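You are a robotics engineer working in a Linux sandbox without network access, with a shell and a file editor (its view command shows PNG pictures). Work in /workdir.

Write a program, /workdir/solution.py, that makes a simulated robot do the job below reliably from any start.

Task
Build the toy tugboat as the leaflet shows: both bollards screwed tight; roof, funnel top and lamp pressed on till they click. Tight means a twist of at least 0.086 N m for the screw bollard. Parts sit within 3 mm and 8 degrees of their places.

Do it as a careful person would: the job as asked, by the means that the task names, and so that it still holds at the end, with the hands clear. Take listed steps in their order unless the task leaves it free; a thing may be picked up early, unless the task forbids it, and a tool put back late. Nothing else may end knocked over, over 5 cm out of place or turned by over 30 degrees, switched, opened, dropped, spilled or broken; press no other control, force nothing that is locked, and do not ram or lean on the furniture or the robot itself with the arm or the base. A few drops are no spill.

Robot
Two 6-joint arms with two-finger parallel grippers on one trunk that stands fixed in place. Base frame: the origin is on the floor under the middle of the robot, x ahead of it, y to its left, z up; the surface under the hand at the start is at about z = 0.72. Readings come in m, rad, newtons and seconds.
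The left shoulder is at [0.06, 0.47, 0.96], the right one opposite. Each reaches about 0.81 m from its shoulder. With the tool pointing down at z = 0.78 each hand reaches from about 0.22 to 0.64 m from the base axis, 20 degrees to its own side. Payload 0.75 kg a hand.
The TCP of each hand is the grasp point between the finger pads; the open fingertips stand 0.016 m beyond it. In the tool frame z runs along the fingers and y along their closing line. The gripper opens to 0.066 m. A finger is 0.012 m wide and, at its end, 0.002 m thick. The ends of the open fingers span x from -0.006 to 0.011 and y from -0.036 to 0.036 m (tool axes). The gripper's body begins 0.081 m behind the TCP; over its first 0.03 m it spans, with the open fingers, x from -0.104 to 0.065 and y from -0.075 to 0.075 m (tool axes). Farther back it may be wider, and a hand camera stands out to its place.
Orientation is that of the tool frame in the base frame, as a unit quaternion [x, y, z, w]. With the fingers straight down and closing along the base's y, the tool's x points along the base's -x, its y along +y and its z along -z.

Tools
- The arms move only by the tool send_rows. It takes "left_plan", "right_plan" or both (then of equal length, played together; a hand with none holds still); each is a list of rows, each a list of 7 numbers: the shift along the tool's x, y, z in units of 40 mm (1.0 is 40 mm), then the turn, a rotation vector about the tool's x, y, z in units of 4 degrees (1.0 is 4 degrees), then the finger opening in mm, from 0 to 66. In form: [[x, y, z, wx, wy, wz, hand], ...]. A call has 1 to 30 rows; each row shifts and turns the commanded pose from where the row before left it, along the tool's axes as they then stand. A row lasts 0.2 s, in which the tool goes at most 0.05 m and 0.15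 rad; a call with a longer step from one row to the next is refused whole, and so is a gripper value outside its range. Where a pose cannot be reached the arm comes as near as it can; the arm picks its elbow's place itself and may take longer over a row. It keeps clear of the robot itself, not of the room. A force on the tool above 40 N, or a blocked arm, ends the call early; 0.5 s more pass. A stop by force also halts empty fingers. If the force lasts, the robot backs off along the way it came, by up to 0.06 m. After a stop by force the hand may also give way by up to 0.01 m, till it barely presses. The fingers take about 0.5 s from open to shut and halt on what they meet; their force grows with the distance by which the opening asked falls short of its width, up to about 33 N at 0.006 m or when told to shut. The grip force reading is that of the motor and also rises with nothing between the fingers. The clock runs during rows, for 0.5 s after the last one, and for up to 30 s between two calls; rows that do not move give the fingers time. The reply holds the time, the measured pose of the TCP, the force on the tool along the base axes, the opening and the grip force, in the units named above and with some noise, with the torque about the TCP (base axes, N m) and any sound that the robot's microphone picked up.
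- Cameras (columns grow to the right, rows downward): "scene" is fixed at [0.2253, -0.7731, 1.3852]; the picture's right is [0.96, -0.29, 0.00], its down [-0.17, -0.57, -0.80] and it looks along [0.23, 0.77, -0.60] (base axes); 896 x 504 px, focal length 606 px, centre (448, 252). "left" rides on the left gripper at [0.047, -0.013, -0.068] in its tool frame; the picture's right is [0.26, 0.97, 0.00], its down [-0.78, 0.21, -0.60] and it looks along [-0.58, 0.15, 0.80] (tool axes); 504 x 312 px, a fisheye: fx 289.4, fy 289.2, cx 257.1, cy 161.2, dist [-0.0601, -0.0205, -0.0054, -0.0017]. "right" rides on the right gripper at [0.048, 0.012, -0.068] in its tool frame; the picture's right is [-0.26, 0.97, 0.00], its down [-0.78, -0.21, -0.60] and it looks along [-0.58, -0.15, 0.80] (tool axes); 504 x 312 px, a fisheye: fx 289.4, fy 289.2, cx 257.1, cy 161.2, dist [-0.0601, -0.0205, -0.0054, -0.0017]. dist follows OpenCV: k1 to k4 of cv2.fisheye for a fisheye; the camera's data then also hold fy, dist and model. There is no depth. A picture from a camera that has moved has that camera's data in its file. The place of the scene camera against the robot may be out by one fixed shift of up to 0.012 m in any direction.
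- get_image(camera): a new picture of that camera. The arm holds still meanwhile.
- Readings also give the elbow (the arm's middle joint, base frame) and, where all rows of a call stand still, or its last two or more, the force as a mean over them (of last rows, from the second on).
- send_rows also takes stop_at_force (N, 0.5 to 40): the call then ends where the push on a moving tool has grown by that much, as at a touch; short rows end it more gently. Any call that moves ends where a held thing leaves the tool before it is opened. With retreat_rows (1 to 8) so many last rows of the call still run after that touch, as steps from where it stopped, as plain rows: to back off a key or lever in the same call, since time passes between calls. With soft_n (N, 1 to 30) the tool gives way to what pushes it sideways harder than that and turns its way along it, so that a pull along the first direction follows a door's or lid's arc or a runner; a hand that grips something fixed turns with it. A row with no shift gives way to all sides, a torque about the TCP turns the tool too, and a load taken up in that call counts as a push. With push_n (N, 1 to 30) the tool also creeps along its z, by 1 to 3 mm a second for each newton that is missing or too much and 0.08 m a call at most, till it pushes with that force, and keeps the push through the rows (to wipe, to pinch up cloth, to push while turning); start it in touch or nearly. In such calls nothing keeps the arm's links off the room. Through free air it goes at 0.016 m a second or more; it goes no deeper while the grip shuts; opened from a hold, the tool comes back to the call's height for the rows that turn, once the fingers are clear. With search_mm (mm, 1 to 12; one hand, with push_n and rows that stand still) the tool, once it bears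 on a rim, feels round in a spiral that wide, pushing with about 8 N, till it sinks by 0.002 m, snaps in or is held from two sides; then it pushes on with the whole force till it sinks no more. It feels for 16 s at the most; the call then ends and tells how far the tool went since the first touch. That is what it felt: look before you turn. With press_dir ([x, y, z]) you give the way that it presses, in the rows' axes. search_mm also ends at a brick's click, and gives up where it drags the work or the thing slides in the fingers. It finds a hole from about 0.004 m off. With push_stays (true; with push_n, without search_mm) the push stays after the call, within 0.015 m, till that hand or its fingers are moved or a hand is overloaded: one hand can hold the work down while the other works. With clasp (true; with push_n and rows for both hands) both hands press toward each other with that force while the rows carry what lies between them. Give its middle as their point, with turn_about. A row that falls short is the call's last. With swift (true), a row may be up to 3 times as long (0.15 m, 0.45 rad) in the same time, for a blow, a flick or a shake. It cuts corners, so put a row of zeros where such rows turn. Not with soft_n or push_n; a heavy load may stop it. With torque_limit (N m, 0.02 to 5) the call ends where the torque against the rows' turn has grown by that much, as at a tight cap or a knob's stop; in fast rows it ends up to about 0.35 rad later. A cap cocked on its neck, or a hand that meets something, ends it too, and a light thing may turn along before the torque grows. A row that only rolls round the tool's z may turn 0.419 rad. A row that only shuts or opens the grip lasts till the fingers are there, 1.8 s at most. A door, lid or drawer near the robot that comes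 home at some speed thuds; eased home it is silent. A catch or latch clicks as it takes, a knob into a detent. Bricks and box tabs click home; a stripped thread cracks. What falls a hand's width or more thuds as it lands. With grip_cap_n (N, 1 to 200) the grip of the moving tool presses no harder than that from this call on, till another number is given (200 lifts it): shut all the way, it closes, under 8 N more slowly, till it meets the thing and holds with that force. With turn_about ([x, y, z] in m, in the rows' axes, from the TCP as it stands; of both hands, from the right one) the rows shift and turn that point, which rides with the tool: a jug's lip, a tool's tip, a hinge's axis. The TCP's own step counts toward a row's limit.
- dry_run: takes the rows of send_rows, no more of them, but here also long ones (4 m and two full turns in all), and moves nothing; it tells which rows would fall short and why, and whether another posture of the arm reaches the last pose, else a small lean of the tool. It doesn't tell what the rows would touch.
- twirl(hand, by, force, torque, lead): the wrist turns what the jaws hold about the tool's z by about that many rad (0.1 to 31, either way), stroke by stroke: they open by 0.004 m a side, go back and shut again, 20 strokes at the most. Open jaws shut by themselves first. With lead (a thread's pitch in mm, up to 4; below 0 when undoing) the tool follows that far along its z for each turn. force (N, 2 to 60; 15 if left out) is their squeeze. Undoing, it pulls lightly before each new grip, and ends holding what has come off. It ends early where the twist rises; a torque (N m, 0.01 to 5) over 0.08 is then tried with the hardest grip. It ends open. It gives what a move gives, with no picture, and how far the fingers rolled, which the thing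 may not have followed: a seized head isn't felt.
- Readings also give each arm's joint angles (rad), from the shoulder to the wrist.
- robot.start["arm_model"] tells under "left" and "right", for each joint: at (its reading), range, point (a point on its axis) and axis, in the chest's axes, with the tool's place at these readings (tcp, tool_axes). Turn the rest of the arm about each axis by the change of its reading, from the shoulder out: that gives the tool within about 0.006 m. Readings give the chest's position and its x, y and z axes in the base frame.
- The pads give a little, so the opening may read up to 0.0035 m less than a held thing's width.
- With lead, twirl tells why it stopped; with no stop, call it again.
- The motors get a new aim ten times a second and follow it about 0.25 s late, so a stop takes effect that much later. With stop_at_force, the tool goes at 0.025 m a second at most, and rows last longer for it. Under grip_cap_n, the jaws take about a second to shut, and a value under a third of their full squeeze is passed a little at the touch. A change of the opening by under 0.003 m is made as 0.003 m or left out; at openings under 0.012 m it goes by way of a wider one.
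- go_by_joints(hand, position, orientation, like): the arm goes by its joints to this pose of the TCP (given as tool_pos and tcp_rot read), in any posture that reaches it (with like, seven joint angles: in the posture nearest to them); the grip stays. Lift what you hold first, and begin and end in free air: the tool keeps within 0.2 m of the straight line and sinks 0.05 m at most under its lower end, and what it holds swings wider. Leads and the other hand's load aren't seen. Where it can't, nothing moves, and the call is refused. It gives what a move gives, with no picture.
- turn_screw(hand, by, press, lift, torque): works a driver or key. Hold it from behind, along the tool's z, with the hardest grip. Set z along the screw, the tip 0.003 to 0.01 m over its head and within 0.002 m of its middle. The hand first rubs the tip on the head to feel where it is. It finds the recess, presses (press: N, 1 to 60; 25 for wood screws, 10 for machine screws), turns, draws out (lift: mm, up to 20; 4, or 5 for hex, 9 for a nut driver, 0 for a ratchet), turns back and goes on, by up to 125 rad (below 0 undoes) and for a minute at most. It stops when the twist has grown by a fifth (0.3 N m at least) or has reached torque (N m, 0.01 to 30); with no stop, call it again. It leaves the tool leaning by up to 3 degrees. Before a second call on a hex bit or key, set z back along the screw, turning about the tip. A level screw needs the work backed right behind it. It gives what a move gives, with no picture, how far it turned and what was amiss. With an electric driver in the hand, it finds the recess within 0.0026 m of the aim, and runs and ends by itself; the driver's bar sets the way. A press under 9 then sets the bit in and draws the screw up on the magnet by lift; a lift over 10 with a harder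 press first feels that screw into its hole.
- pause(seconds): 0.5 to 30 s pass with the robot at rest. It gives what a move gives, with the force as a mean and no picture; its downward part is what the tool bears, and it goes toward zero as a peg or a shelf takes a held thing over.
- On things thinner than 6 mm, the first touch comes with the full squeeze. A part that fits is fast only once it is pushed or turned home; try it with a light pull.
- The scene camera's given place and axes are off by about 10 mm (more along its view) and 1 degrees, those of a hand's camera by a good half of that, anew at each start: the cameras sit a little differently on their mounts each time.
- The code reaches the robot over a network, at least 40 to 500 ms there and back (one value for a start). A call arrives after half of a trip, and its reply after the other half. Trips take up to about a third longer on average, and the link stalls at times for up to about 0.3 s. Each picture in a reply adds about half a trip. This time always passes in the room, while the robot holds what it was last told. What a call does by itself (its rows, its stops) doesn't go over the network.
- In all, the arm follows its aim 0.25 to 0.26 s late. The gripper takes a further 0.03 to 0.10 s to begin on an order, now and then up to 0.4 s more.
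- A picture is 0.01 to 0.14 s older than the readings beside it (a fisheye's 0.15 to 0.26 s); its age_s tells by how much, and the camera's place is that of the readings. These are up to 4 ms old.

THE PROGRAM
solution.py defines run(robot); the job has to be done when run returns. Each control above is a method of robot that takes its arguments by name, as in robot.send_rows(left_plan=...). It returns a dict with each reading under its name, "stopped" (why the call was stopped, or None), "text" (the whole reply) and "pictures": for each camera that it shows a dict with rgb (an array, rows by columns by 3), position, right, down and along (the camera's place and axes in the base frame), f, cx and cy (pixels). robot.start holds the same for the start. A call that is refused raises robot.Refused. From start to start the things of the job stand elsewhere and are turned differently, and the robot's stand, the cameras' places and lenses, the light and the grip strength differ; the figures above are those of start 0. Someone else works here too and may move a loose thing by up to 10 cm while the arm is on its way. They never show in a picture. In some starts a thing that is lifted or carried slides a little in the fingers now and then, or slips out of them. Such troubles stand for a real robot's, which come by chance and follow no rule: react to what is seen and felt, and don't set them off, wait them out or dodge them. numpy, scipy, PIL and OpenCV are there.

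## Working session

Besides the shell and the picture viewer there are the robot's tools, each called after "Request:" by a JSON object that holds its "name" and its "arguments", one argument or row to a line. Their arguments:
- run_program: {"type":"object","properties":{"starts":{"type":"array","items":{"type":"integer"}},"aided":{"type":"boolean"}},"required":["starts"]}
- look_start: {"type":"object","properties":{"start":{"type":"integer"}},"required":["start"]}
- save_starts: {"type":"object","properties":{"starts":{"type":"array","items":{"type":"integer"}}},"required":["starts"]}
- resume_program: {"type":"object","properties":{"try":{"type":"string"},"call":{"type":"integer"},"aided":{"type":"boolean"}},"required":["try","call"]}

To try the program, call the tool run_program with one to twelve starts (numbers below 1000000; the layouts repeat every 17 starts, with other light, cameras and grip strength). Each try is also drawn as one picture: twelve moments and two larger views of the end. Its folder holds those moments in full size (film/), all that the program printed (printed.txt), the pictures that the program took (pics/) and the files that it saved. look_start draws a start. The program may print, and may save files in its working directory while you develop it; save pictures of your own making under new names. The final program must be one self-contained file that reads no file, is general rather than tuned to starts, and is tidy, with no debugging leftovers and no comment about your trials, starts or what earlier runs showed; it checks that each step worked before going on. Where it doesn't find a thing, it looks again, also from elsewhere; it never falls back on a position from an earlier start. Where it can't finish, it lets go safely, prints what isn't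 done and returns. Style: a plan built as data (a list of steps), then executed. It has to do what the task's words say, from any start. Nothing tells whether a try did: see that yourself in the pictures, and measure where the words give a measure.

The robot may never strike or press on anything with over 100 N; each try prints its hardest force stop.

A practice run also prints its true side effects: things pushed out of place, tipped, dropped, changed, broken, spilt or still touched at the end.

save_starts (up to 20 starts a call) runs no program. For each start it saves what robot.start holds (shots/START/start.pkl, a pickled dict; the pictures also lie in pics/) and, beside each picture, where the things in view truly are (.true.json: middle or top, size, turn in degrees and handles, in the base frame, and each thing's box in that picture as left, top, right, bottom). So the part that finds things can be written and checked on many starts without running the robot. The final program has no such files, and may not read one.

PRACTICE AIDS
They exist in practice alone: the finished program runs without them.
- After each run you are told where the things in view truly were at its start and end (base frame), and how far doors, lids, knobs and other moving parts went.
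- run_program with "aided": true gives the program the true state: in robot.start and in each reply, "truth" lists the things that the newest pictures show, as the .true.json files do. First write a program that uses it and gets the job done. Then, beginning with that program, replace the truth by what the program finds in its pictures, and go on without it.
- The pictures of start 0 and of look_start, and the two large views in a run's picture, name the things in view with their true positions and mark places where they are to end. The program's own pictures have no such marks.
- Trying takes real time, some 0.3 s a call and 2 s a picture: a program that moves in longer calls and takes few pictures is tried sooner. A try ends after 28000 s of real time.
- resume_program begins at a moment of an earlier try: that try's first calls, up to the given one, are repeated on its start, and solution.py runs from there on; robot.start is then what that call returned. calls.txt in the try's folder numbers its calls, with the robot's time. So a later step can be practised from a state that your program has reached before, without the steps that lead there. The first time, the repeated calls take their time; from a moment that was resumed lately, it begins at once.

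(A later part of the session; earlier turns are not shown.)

```bash
cd /workdir; cat src/geo.py src/arm.py src/parts.py
```

```text
import cv2
import numpy as np
from scipy.spatial.transform import Rotation

# ---------------------------------------------------------------- rigid motions

MM = 0.001
UP = np.array([0.0, 0.0, 1.0])


def rot_x(a):
    c, s = np.cos(a), np.sin(a)
    return np.array([[1, 0, 0], [0, c, -s], [0, s, c]])


def rot_y(a):
    c, s = np.cos(a), np.sin(a)
    return np.array([[c, 0, s], [0, 1, 0], [-s, 0, c]])


def rot_z(a):
    c, s = np.cos(a), np.sin(a)
    return np.array([[c, -s, 0], [s, c, 0], [0, 0, 1]])


def rot_of(vector):
    return cv2.Rodrigues(np.asarray(vector, float))[0]


def vector_of(rot):
    skew = np.array([rot[2, 1] - rot[1, 2], rot[0, 2] - rot[2, 0], rot[1, 0] - rot[0, 1]]) / 2
    sine, cosine = np.linalg.norm(skew), (np.trace(rot) - 1) / 2
    if cosine < -0.9:
        return Rotation.from_matrix(rot).as_rotvec()
    return skew * (np.arctan2(sine, cosine) / sine if sine > 1e-12 else 1.0)


def frame(position=(0, 0, 0), rot=None):
    pose = np.eye(4)
    pose[:3, 3] = position
    if rot is not None:
        pose[:3, :3] = rot
    return pose


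def inverse(pose):
    return frame(-pose[:3, :3].T @ pose[:3, 3], pose[:3, :3].T)


def carry(pose, points):
    return np.asarray(points) @ pose[:3, :3].T + pose[:3, 3]


def nudge(step):
    """The pose of a shift (first three numbers) and a turn (last three)."""
    return frame(step[:3], rot_of(step[3:6]))


def step_of(pose):
    return np.concatenate([pose[:3, 3], vector_of(pose[:3, :3])])


def shifted(pose, by):
    return frame(pose[:3, 3] + by, pose[:3, :3])


def spun(pose, angle, about):
    """A pose turned about the upright line through a point."""
    return frame(about, rot_z(angle)) @ shifted(pose, -about)


def unit(vectors):
    vectors = np.asarray(vectors, float)
    return vectors / np.maximum(np.linalg.norm(vectors, axis=-1, keepdims=True), 1e-12)


def wrap(angle, period=2 * np.pi):
    return (angle + period / 2) % period - period / 2


def heading(pose):
    return np.arctan2(pose[1, 0], pose[0, 0])


def lean(pose):
    return np.arccos(np.clip(pose[2, 2], -1, 1))


def cross(a, b):
    return np.stack([a[..., 1] * b[..., 2] - a[..., 2] * b[..., 1], a[..., 2] * b[..., 0] - a[..., 0] * b[..., 2],
                     a[..., 0] * b[..., 1] - a[..., 1] * b[..., 0]], -1)


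# ---------------------------------------------------------------- shapes

class Shape:
    """A rigid body made of coloured four-cornered faces; it is built in millimetres."""

    def __init__(self):
        self.vertices, self.quads, self.colours, self.smooth, self.marks = [], [], [], [], []

    def loft(self, rings, colours, caps=(True, True), smooth=False):
        """Skin a sequence of counter-clockwise rings of points, given from the bottom up."""
        count, base = len(rings[0]), len(self.vertices)
        if not isinstance(colours, list):
            colours = [colours] * max(len(rings) - 1, 1)
        for ring in rings:
            self.vertices.extend(ring)
        for k in range(len(rings) - 1):
            low, high = base + k * count, base + (k + 1) * count
            for i in range(count):
                j = (i + 1) % count
                self._face([low + i, low + j, high + j, high + i], colours[k], smooth)
        if caps[0]:
            self._fan([base + i for i in range(count)][::-1], colours[0])
        if caps[1]:
            self._fan([base + (len(rings) - 1) * count + i for i in range(count)], colours[-1])
        return self

    def _face(self, quad, colour, smooth=False):
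        self.quads.append(quad)
        self.colours.append(colour)
        self.smooth.append(smooth)

    def _fan(self, loop, colour):
        for i in range(1, len(loop) - 1, 2):
            self._face([loop[0], loop[i], loop[i + 1], loop[min(i + 2, len(loop) - 1)]], colour)

    def prism(self, outline, low, high, colour, at=None):
        rings = [np.column_stack([outline, np.full(len(outline), z)]) for z in (low, high)]
        return self.loft(rings if at is None else [carry(at, ring) for ring in rings], colour)

    def box(self, x, y, z, colour, at=None):
        return self.prism([(x[0], y[0]), (x[1], y[0]), (x[1], y[1]), (x[0], y[1])], z[0], z[1], colour, at)

    def turned(self, profile, colours, at=None, caps=(True, True), sides=24, smooth=False):
        """A body of revolution about z, from (radius, height) pairs."""
        angles = np.arange(sides) * 2 * np.pi / sides
        grow = 1 + (np.pi / sides) ** 2 / 3
        rings = [np.column_stack([r * grow * np.cos(angles), r * grow * np.sin(angles), np.full(sides, z)])
                 for r, z in profile]
        return self.loft(rings if at is None else [carry(at, ring) for ring in rings], colours, caps, smooth)

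    def tube(self, inner, outer, low, high, colour, at=None):
        profile = [(inner, low), (outer, low), (outer, high), (inner, high), (inner, low)]
        return self.turned(profile, colour, at, caps=(False, False))

    def patch(self, outline, at, colour):
        """A flat print on the plane z = 0 of the frame `at`."""
        return self.loft([carry(at, np.column_stack([outline, np.full(len(outline), 0.03)]))], colour, (False, True))

    def done(self):
        self.vertices = np.array(self.vertices, float) * MM
        self.quads, self.smooth = np.array(self.quads), np.array(self.smooth)
        self.paints = np.array([HUE_OF.get(c, -1) for c in self.colours])
        self.colours = np.array([PAINTS[c] for c in self.colours], np.float32)
        corners = self.vertices[self.quads]
        self.normals = unit(cross(corners[:, 2] - corners[:, 0], corners[:, 3] - corners[:, 1]))
        self.low, self.high = self.vertices.min(0), self.vertices.max(0)
        self.middle = (self.low + self.high) / 2
        self.radius = np.linalg.norm(self.vertices - self.middle, axis=1).max()
        twin = np.unique(np.round(self.vertices, 7), axis=0, return_index=True, return_inverse=True)
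        same = twin[1][twin[2].ravel()]
        faces_at = {}
        for face, quad in enumerate(same[self.quads]):
            for a, b in zip(quad, np.roll(quad, -1)):
                if a != b:
                    faces_at.setdefault((min(a, b), max(a, b)), []).append(face)
        self.edges = np.array(list(faces_at))
        self.beside = np.array([(faces[0], faces[-1]) for faces in faces_at.values()])
        a, b = self.beside.T
        bent = (self.normals[a] * self.normals[b]).sum(1) < np.cos(np.radians(28))
        self.sharp = (a == b) | (bent & ~(self.smooth[a] & self.smooth[b])) | (self.colours[a] != self.colours[b]).any(1)
        return self

    def skin(self, spacing):
        """Points all over the surface, about `spacing` apart."""
        points = []
        for a, b, c, d in self.vertices[self.quads]:
            u, v = (np.linspace(0, 1, int(max(np.linalg.norm(p - q), np.linalg.norm(r - s)) / spacing + 1.8))[:, None, None]
                    for p, q, r, s in ((a, b, d, c), (a, d, b, c)))
            near, far = a + (b - a) * u, d + (c - d) * u
            points.append((near + (far - near) * v.reshape(1, -1, 1)).reshape(-1, 3))
        points = np.concatenate(points)
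        return points[np.unique(np.round(points / (0.7 * spacing)), axis=0, return_index=True)[1]]

    def cast(self, eye, rays):
        """Distance and face of the first hit of each ray from `eye` (inf and -1 for none)."""
        depth, which = np.full(len(rays), np.inf), np.full(len(rays), -1)
        towards = self.middle - eye
        along = rays @ towards
        near = np.flatnonzero((towards @ towards - np.maximum(along, 0) ** 2) < self.radius ** 2 * 1.01)
        corners = self.vertices[self.quads] - eye
        offset = (corners[:, 0] * self.normals).sum(1)
        front = np.flatnonzero(offset < 0)
        if not len(near) or not len(front):
            return depth, which
        corners = corners[front]
        walls = unit(cross(np.roll(corners, -1, 1), corners)).astype(np.float32).transpose(1, 2, 0)
        for start in range(0, len(near), 4000):
            chunk = near[start:start + 4000]
            some = rays[chunk].astype(np.float32)
            inside = some @ walls[0] >= -1e-6
            for wall in walls[1:]:
                inside &= some @ wall >= -1e-6
            ray, face = np.nonzero(inside)
            ray, face = chunk[ray], front[face]
            reach = offset[face] / np.minimum((rays[ray] * self.normals[face]).sum(1), -1e-9)
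            order = np.argsort(-reach)
            depth[ray[order]], which[ray[order]] = reach[order], face[order]
        return depth, which

    def outline(self, eye, spacing):
        """Points on the creases and contours that face `eye`, `spacing` radians apart, as (edge, fraction)."""
        front = ((eye - self.vertices[self.quads[:, 0]]) * self.normals).sum(1) > 0
        a, b = front[self.beside.T]
        shown = np.flatnonzero((self.sharp & (a | b)) | (a != b))
        ends = self.vertices[self.edges[shown]] - eye
        span = np.linalg.norm(unit(ends[:, 0]) - unit(ends[:, 1]), axis=1) / spacing
        total = np.cumsum(span)
        marks = np.arange(0.5, total[-1], 1.0) if len(total) else np.zeros(0)
        index = np.searchsorted(total, marks)
        return shown[index], 1 - (total[index] - marks) / np.maximum(span[index], 1e-9)

    def on_edges(self, edge, fraction):
        a, b = self.vertices[self.edges[edge, 0]], self.vertices[self.edges[edge, 1]]
        return a + (b - a) * fraction[:, None], unit(b - a)


PAINTS = {
    "red": (175, 45, 48), "tan": (205, 175, 120), "white": (215, 210, 205), "blue": (62, 105, 180),
    "yellow": (220, 180, 40), "black": (52, 50, 52), "steel": (125, 125, 130), "brown": (110, 72, 48),
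    "orange": (225, 115, 45), "amber": (235, 160, 65), "green": (75, 150, 60), "teal": (68, 108, 108),
    "glass": (40, 75, 95), "table": (200, 196, 192), "finger": (36, 35, 35), "hoop": (35, 35, 35),
    "hole": (45, 55, 55), "brass": (170, 135, 55),
}


# How each paint shows in a picture that is balanced on the board: mean and spread of the
# log brightness, of log red over green and of log blue over green.
HUES = {
    "teal": (4.53, 0.24, -0.42, 0.06, 0.0, 0.035), "red": (4.15, 0.45, 0.95, 0.33, 0.0, 0.07),
    "tan": (4.95, 0.3, 0.04, 0.05, -0.36, 0.07), "white": (5.2, 0.28, -0.11, 0.04, -0.04, 0.03),
    "steel": (4.92, 0.17, -0.135, 0.04, 0.0, 0.028), "black": (4.0, 0.36, -0.13, 0.08, -0.01, 0.04),
    "brown": (4.3, 0.25, 0.2, 0.07, -0.29, 0.08), "orange": (4.75, 0.32, 0.4, 0.14, -0.65, 0.22),
    "yellow": (4.5, 0.45, 0.07, 0.06, -1.3, 0.38), "blue": (4.4, 0.45, -0.55, 0.14, 0.42, 0.09),
    "green": (4.15, 0.45, -0.6, 0.14, -0.68, 0.22),
}
HUE_OF = {name: k for k, name in enumerate(HUES)}
HUE_OF["amber"] = HUE_OF["orange"]
ALIKE = np.eye(len(HUES), dtype=np.float32)
ALIKE[3:5, 3:5] = (1, 0.3), (0.8, 1.2)
from vis import *
# ---------------------------------------------------------------- the arms

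SHOULDERS = {"left": (0.06, 0.47, 0.96), "right": (0.06, -0.47, 0.96)}
MOUNTS = {"left": (0.0475, -0.0126, -0.0674, -0.5443, -0.4190, 1.2634),
          "right": (0.0475, 0.0126, -0.0672, -0.4489, -0.5820, 1.7590)}
UPPER_ARM, FOREARM, HAND = np.array([0.06, 0.0, 0.3]), 0.3, 0.1998
TOOL_AXES = np.array([[0.0, 0, 1], [0, 1, 0], [-1, 0, 0]])
JOINT_LOW = np.array([-2.9, -1.5, 0.36, -2.4, 0.26, -2.95])
JOINT_HIGH = np.array([2.9, 1.235, 2.75, 2.4, 2.1, 2.95])
AIM_HIGH = np.array([3.0, 1.212, 3.0, 3.0, 2.18, 3.03])
COMPLIANCE = 1 / np.array([260.0, 380, 330, 110, 55, 15])
GOING_ON, TURNING_BACK = np.array([0.3, 0.06, 0.1]), np.array([6.0, 9, 9])
JIGGLE = np.outer([1, -0.8, 0.55, -0.35, 0], [0, 0, 0, 0.016, 0.016, 0.024])
SWELLING = np.array([0.45, 0.6, 0.7, 0.8, 0.9, 1, 1, 1, 1, 0.85, 0.65, 0.45, 0.25, 0])
WIDE_OPEN = 66 * MM
ROW_UNITS = np.repeat([40 * MM, np.radians(4)], 3)


def linkage(joints):
    """Axes and pivots of the six joints and the tool's pose, all seen from the shoulder."""
    waist = rot_z(joints[0])
    upper = waist @ rot_y(joints[1])
    fore = upper @ rot_y(joints[2] - np.pi / 2)
    cuff = fore @ rot_x(joints[3]) @ rot_y(joints[4])
    elbow = upper @ UPPER_ARM
    wrist = elbow + fore[:, 0] * FOREARM
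    axes = np.array([UP, waist[:, 1], waist[:, 1], fore[:, 0], cuff[:, 1], cuff[:, 0]])
    pivots = np.array([np.zeros(3), np.zeros(3), elbow, wrist, wrist, wrist])
    return axes, pivots, frame(wrist + cuff[:, 0] * HAND, cuff @ rot_x(joints[5]) @ TOOL_AXES)


def jacobian(joints, point=(0, 0, 0)):
    """Shift of a point of the tool and turn of the tool for each joint, in the shoulder's axes."""
    axes, pivots, tool = linkage(joints)
    return np.hstack([cross(axes, carry(tool, point) - pivots), axes]).T


def joints_for(tool):
    """Joint angles for one or many tool poses seen from the shoulder; nan where the arm is too short."""
    x, y, z = tool[..., :3, 0], tool[..., :3, 1], tool[..., :3, 2]
    wrist = tool[..., :3, 3] - z * HAND
    waist, out, up = np.arctan2(wrist[..., 1], wrist[..., 0]), np.hypot(wrist[..., 0], wrist[..., 1]), wrist[..., 2]
    upper, span = np.linalg.norm(UPPER_ARM), np.hypot(out, up)
    cosine = (upper ** 2 + span ** 2 - FOREARM ** 2) / (2 * upper * span)
    rise = np.arctan2(out, up) - np.arccos(np.where(np.abs(cosine) <= 1, cosine, np.nan))
    shoulder = rise - np.arctan2(UPPER_ARM[0], UPPER_ARM[2])
    dip = np.arctan2(out - upper * np.sin(rise), up - upper * np.cos(rise))
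    ahead = np.stack([np.cos(waist) * np.sin(dip), np.sin(waist) * np.sin(dip), np.cos(dip)], -1)
    aside = np.stack([-np.sin(waist), np.cos(waist), 0 * waist], -1)
    roll = np.arctan2((aside * z).sum(-1), -(cross(ahead, aside) * z).sum(-1))
    bend = np.arccos(np.clip((ahead * z).sum(-1), -1, 1))
    twist = np.arctan2((ahead * y).sum(-1), -(ahead * x).sum(-1))
    return np.stack([waist, shoulder, dip - shoulder, roll, bend, twist], -1)


def tool_turn(yaw, tilt):
    """The tool pointing down and tilted toward the heading `yaw`, with its camera behind."""
    return rot_z(yaw) @ rot_y(-tilt) @ np.diag([-1.0, 1, -1])


def eased(count):
    """Fractions of a move that starts and ends gently."""
    speed = np.minimum(np.minimum(np.arange(count) + 0.6, 0.5 * np.arange(count)[::-1] + 0.2), 1.6)
    return np.cumsum(speed) / speed.sum()


def note(*a): pass  #DEV


class Setback(Exception):
    """Something did not work, and the step has to be taken up anew."""


class Arm:
    """One arm with its calibration. It makes up for the lag that friction gives each joint."""

    def __init__(self, link, side):
        self.link, self.side, self.mirror = link, side, 1 if side == "right" else -1
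        self.shoulder = frame(SHOULDERS[side])
        self.nominal_mount = nudge(np.array(MOUNTS[side]))
        self.base, self.zero, self.mount, self.trim = self.shoulder.copy(), np.zeros(6), self.nominal_mount.copy(), np.eye(4)
        self.grip, self.board_colour = WIDE_OPEN, np.array(PAINTS["teal"], float)
        self.way, self.learnt, self.shakes, self.shunned = np.zeros(6), np.zeros((2, 6)), 0, []
< truncated lines 337-461 >
... - carry(pose, marks))[:, :2].ravel(), [-upward * drop],
                               0.012 * vector_of(goal[:3, :3] @ pose[:3, :3].T)])
        choices = []
        for big in np.ndindex(2, 2, 2):
            some = slope * (*big, 1, 1, 1)
            step = np.linalg.solve(some.T @ some + 1e-5 * np.eye(6), some.T @ miss)
            toll = np.where((step * self.way)[:3] > 0, GOING_ON, TURNING_BACK) @ big
            toll += 20 * (np.mean(slopes, 0)[2] @ step > -drop / 2 and drop > 0)
            choices.append((np.linalg.norm(slope @ step - miss) ** 2 + toll * MM ** 2, step))
        step = min(choices, key=lambda choice: choice[0])[1]
        way = np.where(step == 0, self.way, np.sign(step)) * (1, 1, 1, 0, 0, 0)
        start = self.aim + self.lag(self.joints, self.way) - self.lag(self.joints, way)
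        self.way, self.shakes = way, self.shakes + 1
        wobble = JIGGLE * (-1) ** self.shakes
        if circle:
            turn = np.arange(len(SWELLING)) * 0.42 * np.pi + self.shakes
            roll = np.sin(turn) / max(np.sin(joints[4]), 0.45)
            wobble = np.column_stack([np.zeros((len(turn), 3)), roll, np.cos(turn), 1.5 * np.cos(0.7 * turn) - roll * np.cos(joints[4])])
            wobble *= SWELLING[:, None] * circle / HAND
        self.send(start + step * np.minimum(np.arange(1, len(wobble) + 1) / 2, 1)[:, None] + wobble)

    def push(self, pose, point, force):
        """Push a point of the tool straight down with some force, keeping it over its place in `pose`."""
        joints = self.joints_at(shifted(pose, UP * self.offset(pose, point[None])[1]))
        torque = jacobian(joints + self.zero, point)[2] * -force
        self.way = np.sign(torque) * (np.abs(torque) > 0.03 * force)
        aim = joints + COMPLIANCE * torque - self.lag(joints, self.way)
        self.send([(self.aim + aim) / 2, aim, aim, aim])

    def turn(self, poses, limit):
        """Go through some poses; tells whether a twist of `limit` stopped the hand on the way."""
        try:
            self.follow(self.joints_at(poses), free=False, torque_limit=limit)
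        except Setback as stop:
            note('      stop', str(stop))  #DEV
            if "torque" not in str(stop):
                raise
            return True
        return False

    def ease_off(self):
        """Stop pushing, and stay in place."""
        self.way = np.zeros(6)
        self.send([self.joints - self.lag(self.joints, self.way)] * 2)

    def set_grip(self, opening, rows=1, **options):
        opening = float(np.clip(opening, 0, WIDE_OPEN))
        if opening != self.grip or options:
            self.grip = opening
            self.send([self.aim] * rows, **options)

    def get_in_step(self):
        """Tell the arm its aim outright, so that the rows that follow start from a known pose."""
        aim = self.joints - self.lag(self.joints, np.zeros(6))
        pose = self.shoulder @ linkage(aim)[2]
        try:
            reply = self.link.call("go_by_joints", hand=self.side, position=pose[:3, 3].tolist(),
                                   orientation=Rotation.from_matrix(pose[:3, :3]).as_quat().tolist(),
                                   like=self.link.reply[f"{self.side}_joint angles"])
        except Setback as trouble:
            note('!! sync refused', str(trouble))  #DEV
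            return
        self.aim, self.way = self.joints.copy() if reply["stopped"] else aim, np.zeros(6)


class Link:
    """The line to the robot; every reply updates both arms, and the clicks that are heard are counted."""

    def __init__(self, robot):
        self.robot, self.reply, self.clicks = robot, robot.start, 0
        self.arms = [Arm(self, side) for side in ("right", "left")]

    def call(self, name, **arguments):
        try:
            self.reply = getattr(self.robot, name)(**arguments)
        except self.robot.Refused as refusal:
            raise Setback(f"the robot refused a move: {refusal}")
        self.clicks += any(sound in str(self.reply.get("heard")) for sound in ("snap", "click"))
        for arm in self.arms:
            arm.read(self.reply)
        return self.reply
from arm import *
# ---------------------------------------------------------------- the kit (millimetres; x points to the bow)

BOARD_TOP, TABLE_TOP = 0.728, 0.7205
QUARTER = np.pi / 2
ROUND = 24
PAD = np.array([3.6, 0.0, 12.9]) * MM
TILTS = np.radians([*range(-130, -60, 10), *range(-60, 61, 5), *range(70, 131, 10)])


def spot(x=0.0, y=0.0, z=0.0, rot=None):
    return frame((x, y, z), rot)


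def mirrored(half):
    return np.array([(x, -y) for x, y in half] + list(half[::-1]))


def oblong(length, width):
    return mirrored([(-length, width), (length, width)])


def polygon(radius, sides=20):
    angles = (np.arange(sides) + 0.5) * 2 * np.pi / sides
    return radius * np.column_stack([np.cos(angles), np.sin(angles)])


def level(outline, z):
    return np.column_stack([outline, np.full(len(outline), z)])


def inset(outline, by):
    inward = unit(np.roll(outline, -1, 0) - outline)[:, ::-1] * (-1, 1)
    before = np.roll(inward, 1, 0)
    return outline + by * (inward + before) / (1 + (inward * before).sum(1))[:, None]


def wall(quarter, out, along=0.0, z=0.0):
    """A frame on an upright wall that faces so many quarter turns from the bow."""
    return frame(rot=rot_z(quarter * QUARTER)) @ spot(out, along, z, np.array([[0, 0, 1.0], [1, 0, 0], [0, 1, 0]]))


STUDS, HOLES, POCKETS = (-109.5, 104.0), (-109.0, 105.0), (-45.6, 19.3)
RIM, FLOOR, DECK, CABIN, HOUSE, ROOF, RING = 43.4, 18.2, 5.9, 35.3, 30.1, 10.6, 13.6
POST, CUP, PEG, FORK = -26.1, (71.1, 29.0), (-75.8, 35.2), (-165.6, 0.0, 35.6)


def hull_shape():
    rim = mirrored([(-135.3, 48.1), (-117.0, 57.3), (26.8, 57.3), (63.1, 52.9), (93.2, 43.1), (118.2, 26.5), (133.5, 7.4)])
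    shape = Shape().loft([level(rim * (0.894, 0.786), 0), level(rim, RIM), level(inset(rim, 4.2), RIM),
                          level(inset(rim, 7.1), FLOOR)], "red")
    for x in STUDS:
        shape.turned([(6.9, FLOOR), (6.9, 43.8)], "red", spot(x))
        shape.turned([(4.0, 43.8), (4.0, 62.0), (3.0, 63.9)], "white", spot(x))
    for x in POCKETS:
        walls = ((17.7, FLOOR), (17.7, 22.6), (14.8, 22.6), (14.8, FLOOR))
        shape.loft([level(oblong(half, half) + (x, 0), z) for half, z in walls], "red", (False, False))
    for y in ((-31.4, -23.7), (23.7, 31.4)):
        shape.box((-177.4, -130.3), y, (22.0, 32.1), "red")
        shape.box((-177.4, -169.9), y, (32.1, 42.3), "red").box((-161.3, -153.8), y, (32.1, 42.3), "red")
    return shape


def deck_shape():
    rim = mirrored([(-135.1, 48.2), (-119.2, 57.7), (27.9, 57.7), (64.8, 53.1), (95.1, 43.0), (120.0, 26.0), (135.1, 7.0)])
    shape = Shape().prism(rim, 0, DECK, "tan").box((-45.0, 45.3), (-23.1, 23.1), (DECK, 18.5), "tan")
    for x in HOLES:
        shape.patch(polygon(4.56), spot(x, 0, DECK), "hole")
    for side in (-1, 1):
        shape.turned([(6.87, DECK), (6.87, 17.0)], "tan", spot(PEG[0], side * PEG[1]))
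        shape.tube(10.46, 13.45, DECK, 12.3, "tan", spot(CUP[0], side * CUP[1]))
    return shape


def cabin_shape():
    shape = Shape().loft([level(oblong(49.85, 27.85), z) for z in (0, 14.4, CABIN)], ["blue", "white"])
    shape.box((10.8, 43.1), (-19.1, 19.1), (CABIN, 42.5), "white")
    shape.turned([(5.75, CABIN), (5.75, 77.6), (4.5, 77.6), (4.5, 85.3), (3.0, 86.8)], "white", spot(POST))
    for quarter in (1, 3):
        for along in (-33.9, -11.3, 11.3, 33.9):
            shape.patch(polygon(5.87), wall(quarter, 27.85, along, 24.85), "glass")
    return shape


def house_shape():
    shape = Shape().box((-21, 21), (-23.9, 23.9), (0, HOUSE), "yellow").box((-18.4, 18.4), (-21.35, 21.35), (HOUSE, 35.4), "yellow")
    for quarter in range(4):
        out, middle, half = (23.9, 9.25, 7.57) if quarter % 2 else (21.0, 10.6, 8.65)
        for along in (-middle, middle):
            shape.patch(oblong(half, 6.05), wall(quarter, out, along, 21.9), "glass")
    return shape


def life_ring_shape():
    corners = ((12.8, 3.2), (12.8, 8.3), (11.2, 8.3), (11.2, 3.2))
    profile = [(r + 3.2 * np.sin(a), z - 3.2 * np.cos(a))
               for k, (r, z) in enumerate(corners) for a in (k + np.array([0, 0.5, 1])) * QUARTER]
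    return Shape().turned(profile + profile[:1], "orange", caps=(False, False), smooth=True)


def lamp_shape():
    dome = [(7.27, 8.7)] + [(7.27 * np.cos(a), 13.1 + 7.3 * np.sin(a)) for a in np.linspace(0, 1.4, 6)]
    return Shape().turned([(7.1, 0), (7.1, 8.7)], "orange").turned(dome, "amber", smooth=True)


def wheel_shape():
    shape, axle = Shape(), spot(rot=rot_x(QUARTER))
    for low in (-22.6, 19.4):
        shape.prism(polygon(25.0, 8), low, low + 3.2, "yellow", axle)
    for low in (-32.8, 22.6):
        shape.turned([(3.5, low), (3.5, low + 10.2)], "white", axle)
    for k in range(4):
        shape.box((-24.5, 24.5), (-19.4, 19.4), (-1, 1), "yellow", spot(rot=rot_y((k + 0.5) * np.pi / 4)))
    return shape


def finger_shape(side):
    """A finger in the tool's frame, with the hand shut."""
    rings = []
    for z, front in ((-81, 19.2), (-59, 19.1), (-57, 23.6), (-54, 25.8), (-51, 27.0), (-48, 27.1), (-45, 26.4),
                     (-42, 24.2), (-38, 19.3), (15.88, 8.55)):
        back = 15.8 - z
        low, inner, outer = -1.36 - 0.358 * min(back, 68), 0.1 * min(back, 73) - 0.05, 1.81 + 0.442 * back if z > -40 else 27.07
        near, far = sorted((side * inner, side * outer))
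        rings.append(np.array([(low, near, z), (front, near, z), (front, far, z), (low, far, z)]))
    return Shape().loft(rings, "finger").done()


FINGERS = {side: finger_shape(side) for side in (-1, 1)}


class Pinch:
    """Where a part may be held: the point between the pads, the width there, and the headings of the closing line.

    Without headings the part is held end to end."""

    def __init__(self, point, width, headings=(0,), toll=0.0):
        self.point, self.width, self.toll = np.array(point) * MM, width * MM, toll
        turns = [tool_turn(yaw, tilt) for yaw in np.radians(headings) for tilt in TILTS] or [rot_x(QUARTER), rot_x(-QUARTER)]
        self.tools = [frame(self.point, turn if len(headings) else turn @ tool_turn(0, 0)) @ frame(-PAD) for turn in turns]


class Kind:
    """A sort of part: its shape, how often it repeats in a turn, its pinches and the ways it can lie."""

    def __init__(self, name, shape, repeats=1, pinches=(), tumbles=(), flips=False, rolls=False, hollow=0.0):
        self.name, self.shape, self.repeats, self.pinches, self.hollow = name, shape.done(), repeats, pinches, hollow * MM
        self.turns_that_count = np.array([1, not rolls, repeats != ROUND])
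        self.twins = [frame(rot=rot_z(k * 2 * np.pi / repeats)) for k in range(repeats)]
        if flips:
            self.twins += [twin @ frame(UP * self.shape.high[2], rot_x(np.pi)) for twin in self.twins]
        self.rests = [frame(-UP * (self.shape.vertices @ turn[2]).min(), turn) for turn in (np.eye(3), *tumbles)]


class Part:
    def __init__(self, kind, pose):
        self.kind, self.shape, self.pose, self.fitted = kind, kind.shape, pose, False

    @property
    def middle(self):
        return carry(self.pose, self.shape.middle)

    @property
    def top(self):
        return carry(self.pose, self.shape.vertices)[:, 2].max()

    @property
    def upright(self):
        return min(lean(self.pose @ twin) for twin in self.kind.twins) < 0.4

    def misfit(self, seat):
        """How far the part is beside and above a seat, and by what angle it is turned from it."""
        miss = self.middle - carry(seat, self.shape.middle)
        turns = [vector_of((inverse(seat @ twin) @ self.pose)[:3, :3]) for twin in self.kind.twins]
        return np.hypot(*miss[:2]), miss[2], np.linalg.norm(min(turns, key=np.linalg.norm) * self.kind.turns_that_count)


ON_SIDE, ON_EDGE, OVER = rot_y(QUARTER), rot_x(QUARTER), rot_y(np.pi)
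ANY_WAY = range(0, 360, 15)

BOARD = Kind("board", Shape().box((-349.2, 349.2), (-179.1, 179.1), (-7.6, 0), "teal"), 2)
HULL = Kind("hull", hull_shape())
DECK_PLATE = Kind("deck", deck_shape(), 1, [Pinch((x, 0, 13), 46.2, (0, 180), toll) for x, toll in ((-6, 0), (-28, 3), (16, 3), (30, 6))])
WEIGHT = Kind("ballast weight", Shape().box((-13.85, 13.85), (-13.85, 13.85), (0, 19.3), "steel"), 4,
              [Pinch((0, 0, 13.5), 27.7)], [ON_SIDE], True)
BOLLARD = Kind("bollard", Shape().turned([(8.5, 0), (8.5, 7.45), (12.57, 7.45), (12.57, 17.8), (8.6, 19), (2, 20)], "black"),
               ROUND, [Pinch((0, 0, 12.8), 25.1)], [ON_SIDE, OVER])
BARREL = Kind("barrel", Shape().turned([(9.7, z) for z in (0, 7.3, 9.9, 17.6, 20.2, 27.5)],
                                       ["brown", "hoop", "brown", "hoop", "brown"]),
              ROUND, [Pinch((0, 0, 17), 19.4)], [ON_SIDE], True)
LIFE_RING = Kind("life ring", life_ring_shape(), ROUND, [Pinch((0, 0, 7.5), 32.0)], [], True, hollow=8.0)
CABIN_BOX = Kind("cabin", cabin_shape(), 1, [Pinch((0, 0, 24), 55.7, (0, 180)), Pinch((POST, 0, 56), 11.5, ANY_WAY, 3.0)],
                 [ON_EDGE, ON_EDGE.T])
RED_RING, WHITE_RING = (Kind(f"{paint} funnel ring", Shape().tube(6.5, 14.8, 0, RING, paint), ROUND,
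                             [Pinch((0, 0, 8.5), 29.6)], [ON_SIDE], True, hollow=6.5) for paint in ("red", "white"))
FUNNEL_TOP = Kind("funnel top", Shape().turned([(15.77, 0), (15.77, 16.6), (12.5, 16.6), (12.5, 12.4)], "black"),
                  ROUND, [Pinch((0, 0, 9), 31.5)], [ON_SIDE, OVER], hollow=12.5)
WHEELHOUSE = Kind("wheelhouse", house_shape(), 2, [Pinch((0, 0, 21), 47.8), Pinch((0, 0, 21), 42.0, (90,))], [ON_SIDE, ON_EDGE, OVER])
ROOF_PLATE = Kind("roof", Shape().box((-22.8, 22.8), (-25.75, 25.75), (0, ROOF), "blue").tube(7.3, 10.6, ROOF, 22.3, "blue"), 2,
                  [Pinch((0, 0, 7.5), 51.5), Pinch((0, 0, 7.5), 45.6, (90,)), Pinch((0, 0, 17.5), 21.2, ANY_WAY[:12], 3.0)],
                  [OVER, ON_SIDE, ON_EDGE])
MAST = Kind("mast", Shape().turned([(7, 0), (7, 26), (3.64, 26), (3.64, 57.2), (2.24, 57.2), (2.24, 65.2), (1, 66.7)], "white"),
            ROUND, [Pinch((0, 0, 19.5), 14.0)], [ON_SIDE])
PENNANT = Kind("pennant", Shape().tube(4.15, 7, 0, 17.6, "green").prism([(6.5, 0.3), (31.7, 9), (6.5, 17.5)], -1, 1, "green",
                                                                      spot(rot=ON_EDGE)),
               1, [Pinch((0, 0, 9.5), 14.0, (0, 180)), Pinch((0, 0, 9.5), 14.0, (-30, -15, 15, 30, 150, 165, 195, 210), 1.0),
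                   Pinch((0, 0, 13.5), 14.0, (-45, -30, 0, 30, 45, 135, 150, 180, 210, 225), 3.0)],
               [rot_y(0.19) @ ON_EDGE], True)
LAMP = Kind("lamp", lamp_shape(), ROUND, [Pinch((0, 0, 9.5), 14.4), Pinch((0, 0, 10.2), 20.3, (), 4.0)], [ON_SIDE])
WHEEL = Kind("paddle wheel", wheel_shape(), 2, [Pinch((0, 0, 15), 45.2)], rolls=True)

KIT = [CABIN_BOX, WHEEL, WHEELHOUSE, ROOF_PLATE, WEIGHT, WEIGHT, FUNNEL_TOP, RED_RING, RED_RING, WHITE_RING, LIFE_RING,
       LIFE_RING, BARREL, BARREL, BOLLARD, BOLLARD, MAST, PENNANT, LAMP]
```

```bash
cd /workdir; sed -n 78,215p src/arm.py
```

```text
    def __init__(self, link, side):
        self.link, self.side, self.mirror = link, side, 1 if side == "right" else -1
        self.shoulder = frame(SHOULDERS[side])
        self.nominal_mount = nudge(np.array(MOUNTS[side]))
        self.base, self.zero, self.mount, self.trim = self.shoulder.copy(), np.zeros(6), self.nominal_mount.copy(), np.eye(4)
        self.grip, self.board_colour = WIDE_OPEN, np.array(PAINTS["teal"], float)
        self.way, self.learnt, self.shakes, self.shunned = np.zeros(6), np.zeros((2, 6)), 0, []
        self.read(link.reply)
        self.aim = self.joints.copy()
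        self.rest = self.joints_at(frame((0.33, -0.47 * self.mirror, 1.0), tool_turn(0, 0)))

    def read(self, reply):
        side, mirror = self.side, self.mirror
        self.angles = np.array(reply[f"{side}_joint angles"])[[0, 1, 3, 4, 5, 6]] * (mirror, 1, 1, mirror, 1, mirror)
        self.joints = self.fused(frame(reply[f"{side}_tool_pos"], Rotation.from_quat(reply[f"{side}_tcp_rot"]).as_matrix()))
        self.opening = reply[f"{side}_opening"]
        self.force = np.array(reply[f"{side}_force"])
        self.twist = np.array(reply[f"{side}_ft_torque"]) @ -linkage(self.joints)[2][:3, 2]

    def fused(self, reading):
        """The joint angles that agree best with both the coarse joint readings and a reading of the tool's pose."""
        tool, read = linkage(self.angles)[2], inverse(self.shoulder) @ reading
        miss = np.concatenate([read[:3, 3] - tool[:3, 3], vector_of(read[:3, :3] @ tool[:3, :3].T)])
        weight = np.repeat([1 / 0.05, 1 / 1.2], 3)
        slope = jacobian(self.angles) * weight[:, None]
        return self.angles + np.linalg.solve(slope.T @ slope + np.eye(6) / 1.5 ** 2, slope.T @ (miss * weight))

    def photograph(self):
        picture = Picture(self.link.robot.get_image(camera=self.side)["pictures"][self.side])
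        self.joints = self.fused(picture.given @ inverse(self.nominal_mount))
        return picture

    def pose_at(self, joints):
        return self.trim @ self.base @ linkage(joints + self.zero)[2]

    @property
    def pose(self):
        return self.pose_at(self.joints)

    def joints_at(self, pose):
        return joints_for(inverse(self.trim @ self.base) @ pose) - self.zero

    def reaches(self, pose):
        joints = self.joints_at(pose)
        return ((joints > JOINT_LOW) & (joints < JOINT_HIGH)).all(-1)

    def bearing(self, point):
        return np.arctan2(*(point - self.base[:3, 3])[1::-1])

    def lag(self, joints, way):
        """How far each joint comes to rest from its aim after moving the given way."""
        pivots = linkage(joints)[1]
        outward = np.array([np.cos(joints[0]), np.sin(joints[0]), 0])
        load = max((7.4 * pivots[2] + 12.3 * pivots[3]) @ outward + 0.3, 2.0)
        rising = np.array([-4.8, 0.8 * load, 0.5, -3.0, -3.0, -6.0]) * 1e-3 + self.learnt[0]
        falling = np.array([4.8, 4.2 * load, 23.0, 3.5, 4.5, 6.0]) * 1e-3 + self.learnt[1]
        return (rising + falling) / 2 + way * (rising - falling) / 2

    def send(self, aims, **options):
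        """Play a series of aims for the joints, one a row."""
        def step_between(first, second):
            return step_of(inverse(linkage(first)[2]) @ linkage(second)[2])

        stops = [self.aim]
        for aim in np.minimum(aims, AIM_HIGH):
            step = step_between(stops[-1], aim)
            count = int(max(np.linalg.norm(step[:3]) / 0.046, np.linalg.norm(step[3:]) / 0.14)) + 1
            stops.extend(np.linspace(stops[-1], aim, count + 1)[1:])
        for start in range(0, len(stops) - 1, 30):
            some = stops[start:start + 31]
            rows = [[*(step_between(a, b) / ROW_UNITS).tolist(), self.grip / MM] for a, b in zip(some, some[1:])]
            reply = self.link.call("send_rows", **{f"{self.side}_plan": rows}, **options)
            self.aim = some[-1]
            trouble = reply["stopped"] or next((key for key in reply if "out of reach" in key), None)
            if trouble:
                self.aim, self.way = self.joints.copy(), np.zeros(6)
                raise Setback(f"the {self.side} arm was stopped: {trouble}")

    def follow(self, path, free=True, settle=0, **options):
        """Take the joints through a path, one point a row, and wait some rows. Only moves in free air teach the lag."""
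        start, held, aim, aims = self.joints, self.joints.copy(), self.aim.copy(), []
        for k, joints in enumerate(path):
            ahead = path[min(k + 1, len(path) - 1)] - held
            turning = (ahead * self.way <= 0) & (np.abs(ahead) > np.array([1, 2, 3, 1, 1, 2]) * 1e-3)
            self.way = np.where(turning, np.sign(ahead), self.way)
            moving = turning | ((joints - held) * self.way > 1e-5)
            held = np.where(moving, joints, held)
            aim = np.where(moving, joints - self.lag(joints, self.way), aim)
            aims.append(aim)
        self.send(aims + [aim] * settle, **options)
        if free:
            miss = np.clip(self.joints - self.aim - self.lag(self.joints, self.way), -0.01, 0.01)
            moved = np.abs(held - start) > 1e-3
            for row, way in enumerate((1, -1)):
                self.learnt[row] = np.clip(self.learnt[row] + 0.4 * miss * (moved & (self.way == way)), -0.015, 0.015)

    def path_to(self, start, goal, pace=1.0):
        """Rows of a move that is straight in the joints."""
        poses = [linkage(joints)[2] for joints in np.linspace(start, goal, 5)]
        steps = np.array([step_of(inverse(a) @ b) for a, b in zip(poses, poses[1:])])
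        length = max(np.linalg.norm(steps[:, :3], axis=1).sum() / 0.038, np.linalg.norm(steps[:, 3:], axis=1).sum() / 0.13,
                     np.abs(goal - start).max() / 0.2)
        return start + (goal - start) * eased(int(length / pace + 2.8))[:, None]

    def lines(self, *goals, pace=1.0):
        """Rows of straight moves of the tool from where it is through some poses."""
        poses = []
        for first, goal in zip((self.pose, *goals), goals):
            turn, shift = vector_of(first[:3, :3].T @ goal[:3, :3]), goal[:3, 3] - first[:3, 3]
            length = max(np.linalg.norm(shift) / 0.02, np.linalg.norm(turn) / 0.1)
            if length > 0.03 or not poses:
                poses += [frame(first[:3, 3] + shift * part, first[:3, :3] @ rot_of(turn * part)) for part in eased(int(length / pace + 2.6))]
        path = self.joints_at(np.array(poses))
        if not ((path > JOINT_LOW - 0.1) & (path < JOINT_HIGH + 0.06)).all():
            raise Setback(f"the {self.side} arm cannot follow its line")
        return path

    def offset(self, goal, marks):
        """How far some points of the tool are from where they are in `goal`: sideways at most, and upward on average."""
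        miss = carry(self.pose, marks) - carry(goal, marks)
        return np.hypot(miss[:, 0], miss[:, 1]).max(), miss[:, 2].mean()

    def steer(self, goal, marks, drop=0.0, circle=0.0):
        """A small, exact move that brings the marks over their places in `goal` and lowers them by `drop`.

        The big joints only go on the way they last went. The wrist does the rest, with a jiggle that beats its friction
        or, to feel for a hole, in circles of some radius."""
        axes, pose, joints = (self.trim @ self.base)[:3, :3], self.pose, self.joints + self.zero
        slopes = [np.kron(np.eye(2), axes) @ jacobian(joints, mark) for mark in marks]
        across, upward = 1 / np.sqrt(len(marks)), 0.4 if drop else 0.15
        slope = np.vstack([across * each[:2] for each in slopes] + [upward * np.mean(slopes, 0)[2], 0.012 * slopes[0][3:]])
        miss = np.concatenate([0.7 * across * (carry(goal, marks) - carry(pose, marks))[:, :2].ravel(), [-upward * drop],
                               0.012 * vector_of(goal[:3, :3] @ pose[:3, :3].T)])
        choices = []
        for big in np.ndindex(2, 2, 2):
            some = slope * (*big, 1, 1, 1)
            step = np.linalg.solve(some.T @ some + 1e-5 * np.eye(6), some.T @ miss)
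            toll = np.where((step * self.way)[:3] > 0, GOING_ON, TURNING_BACK) @ big
```

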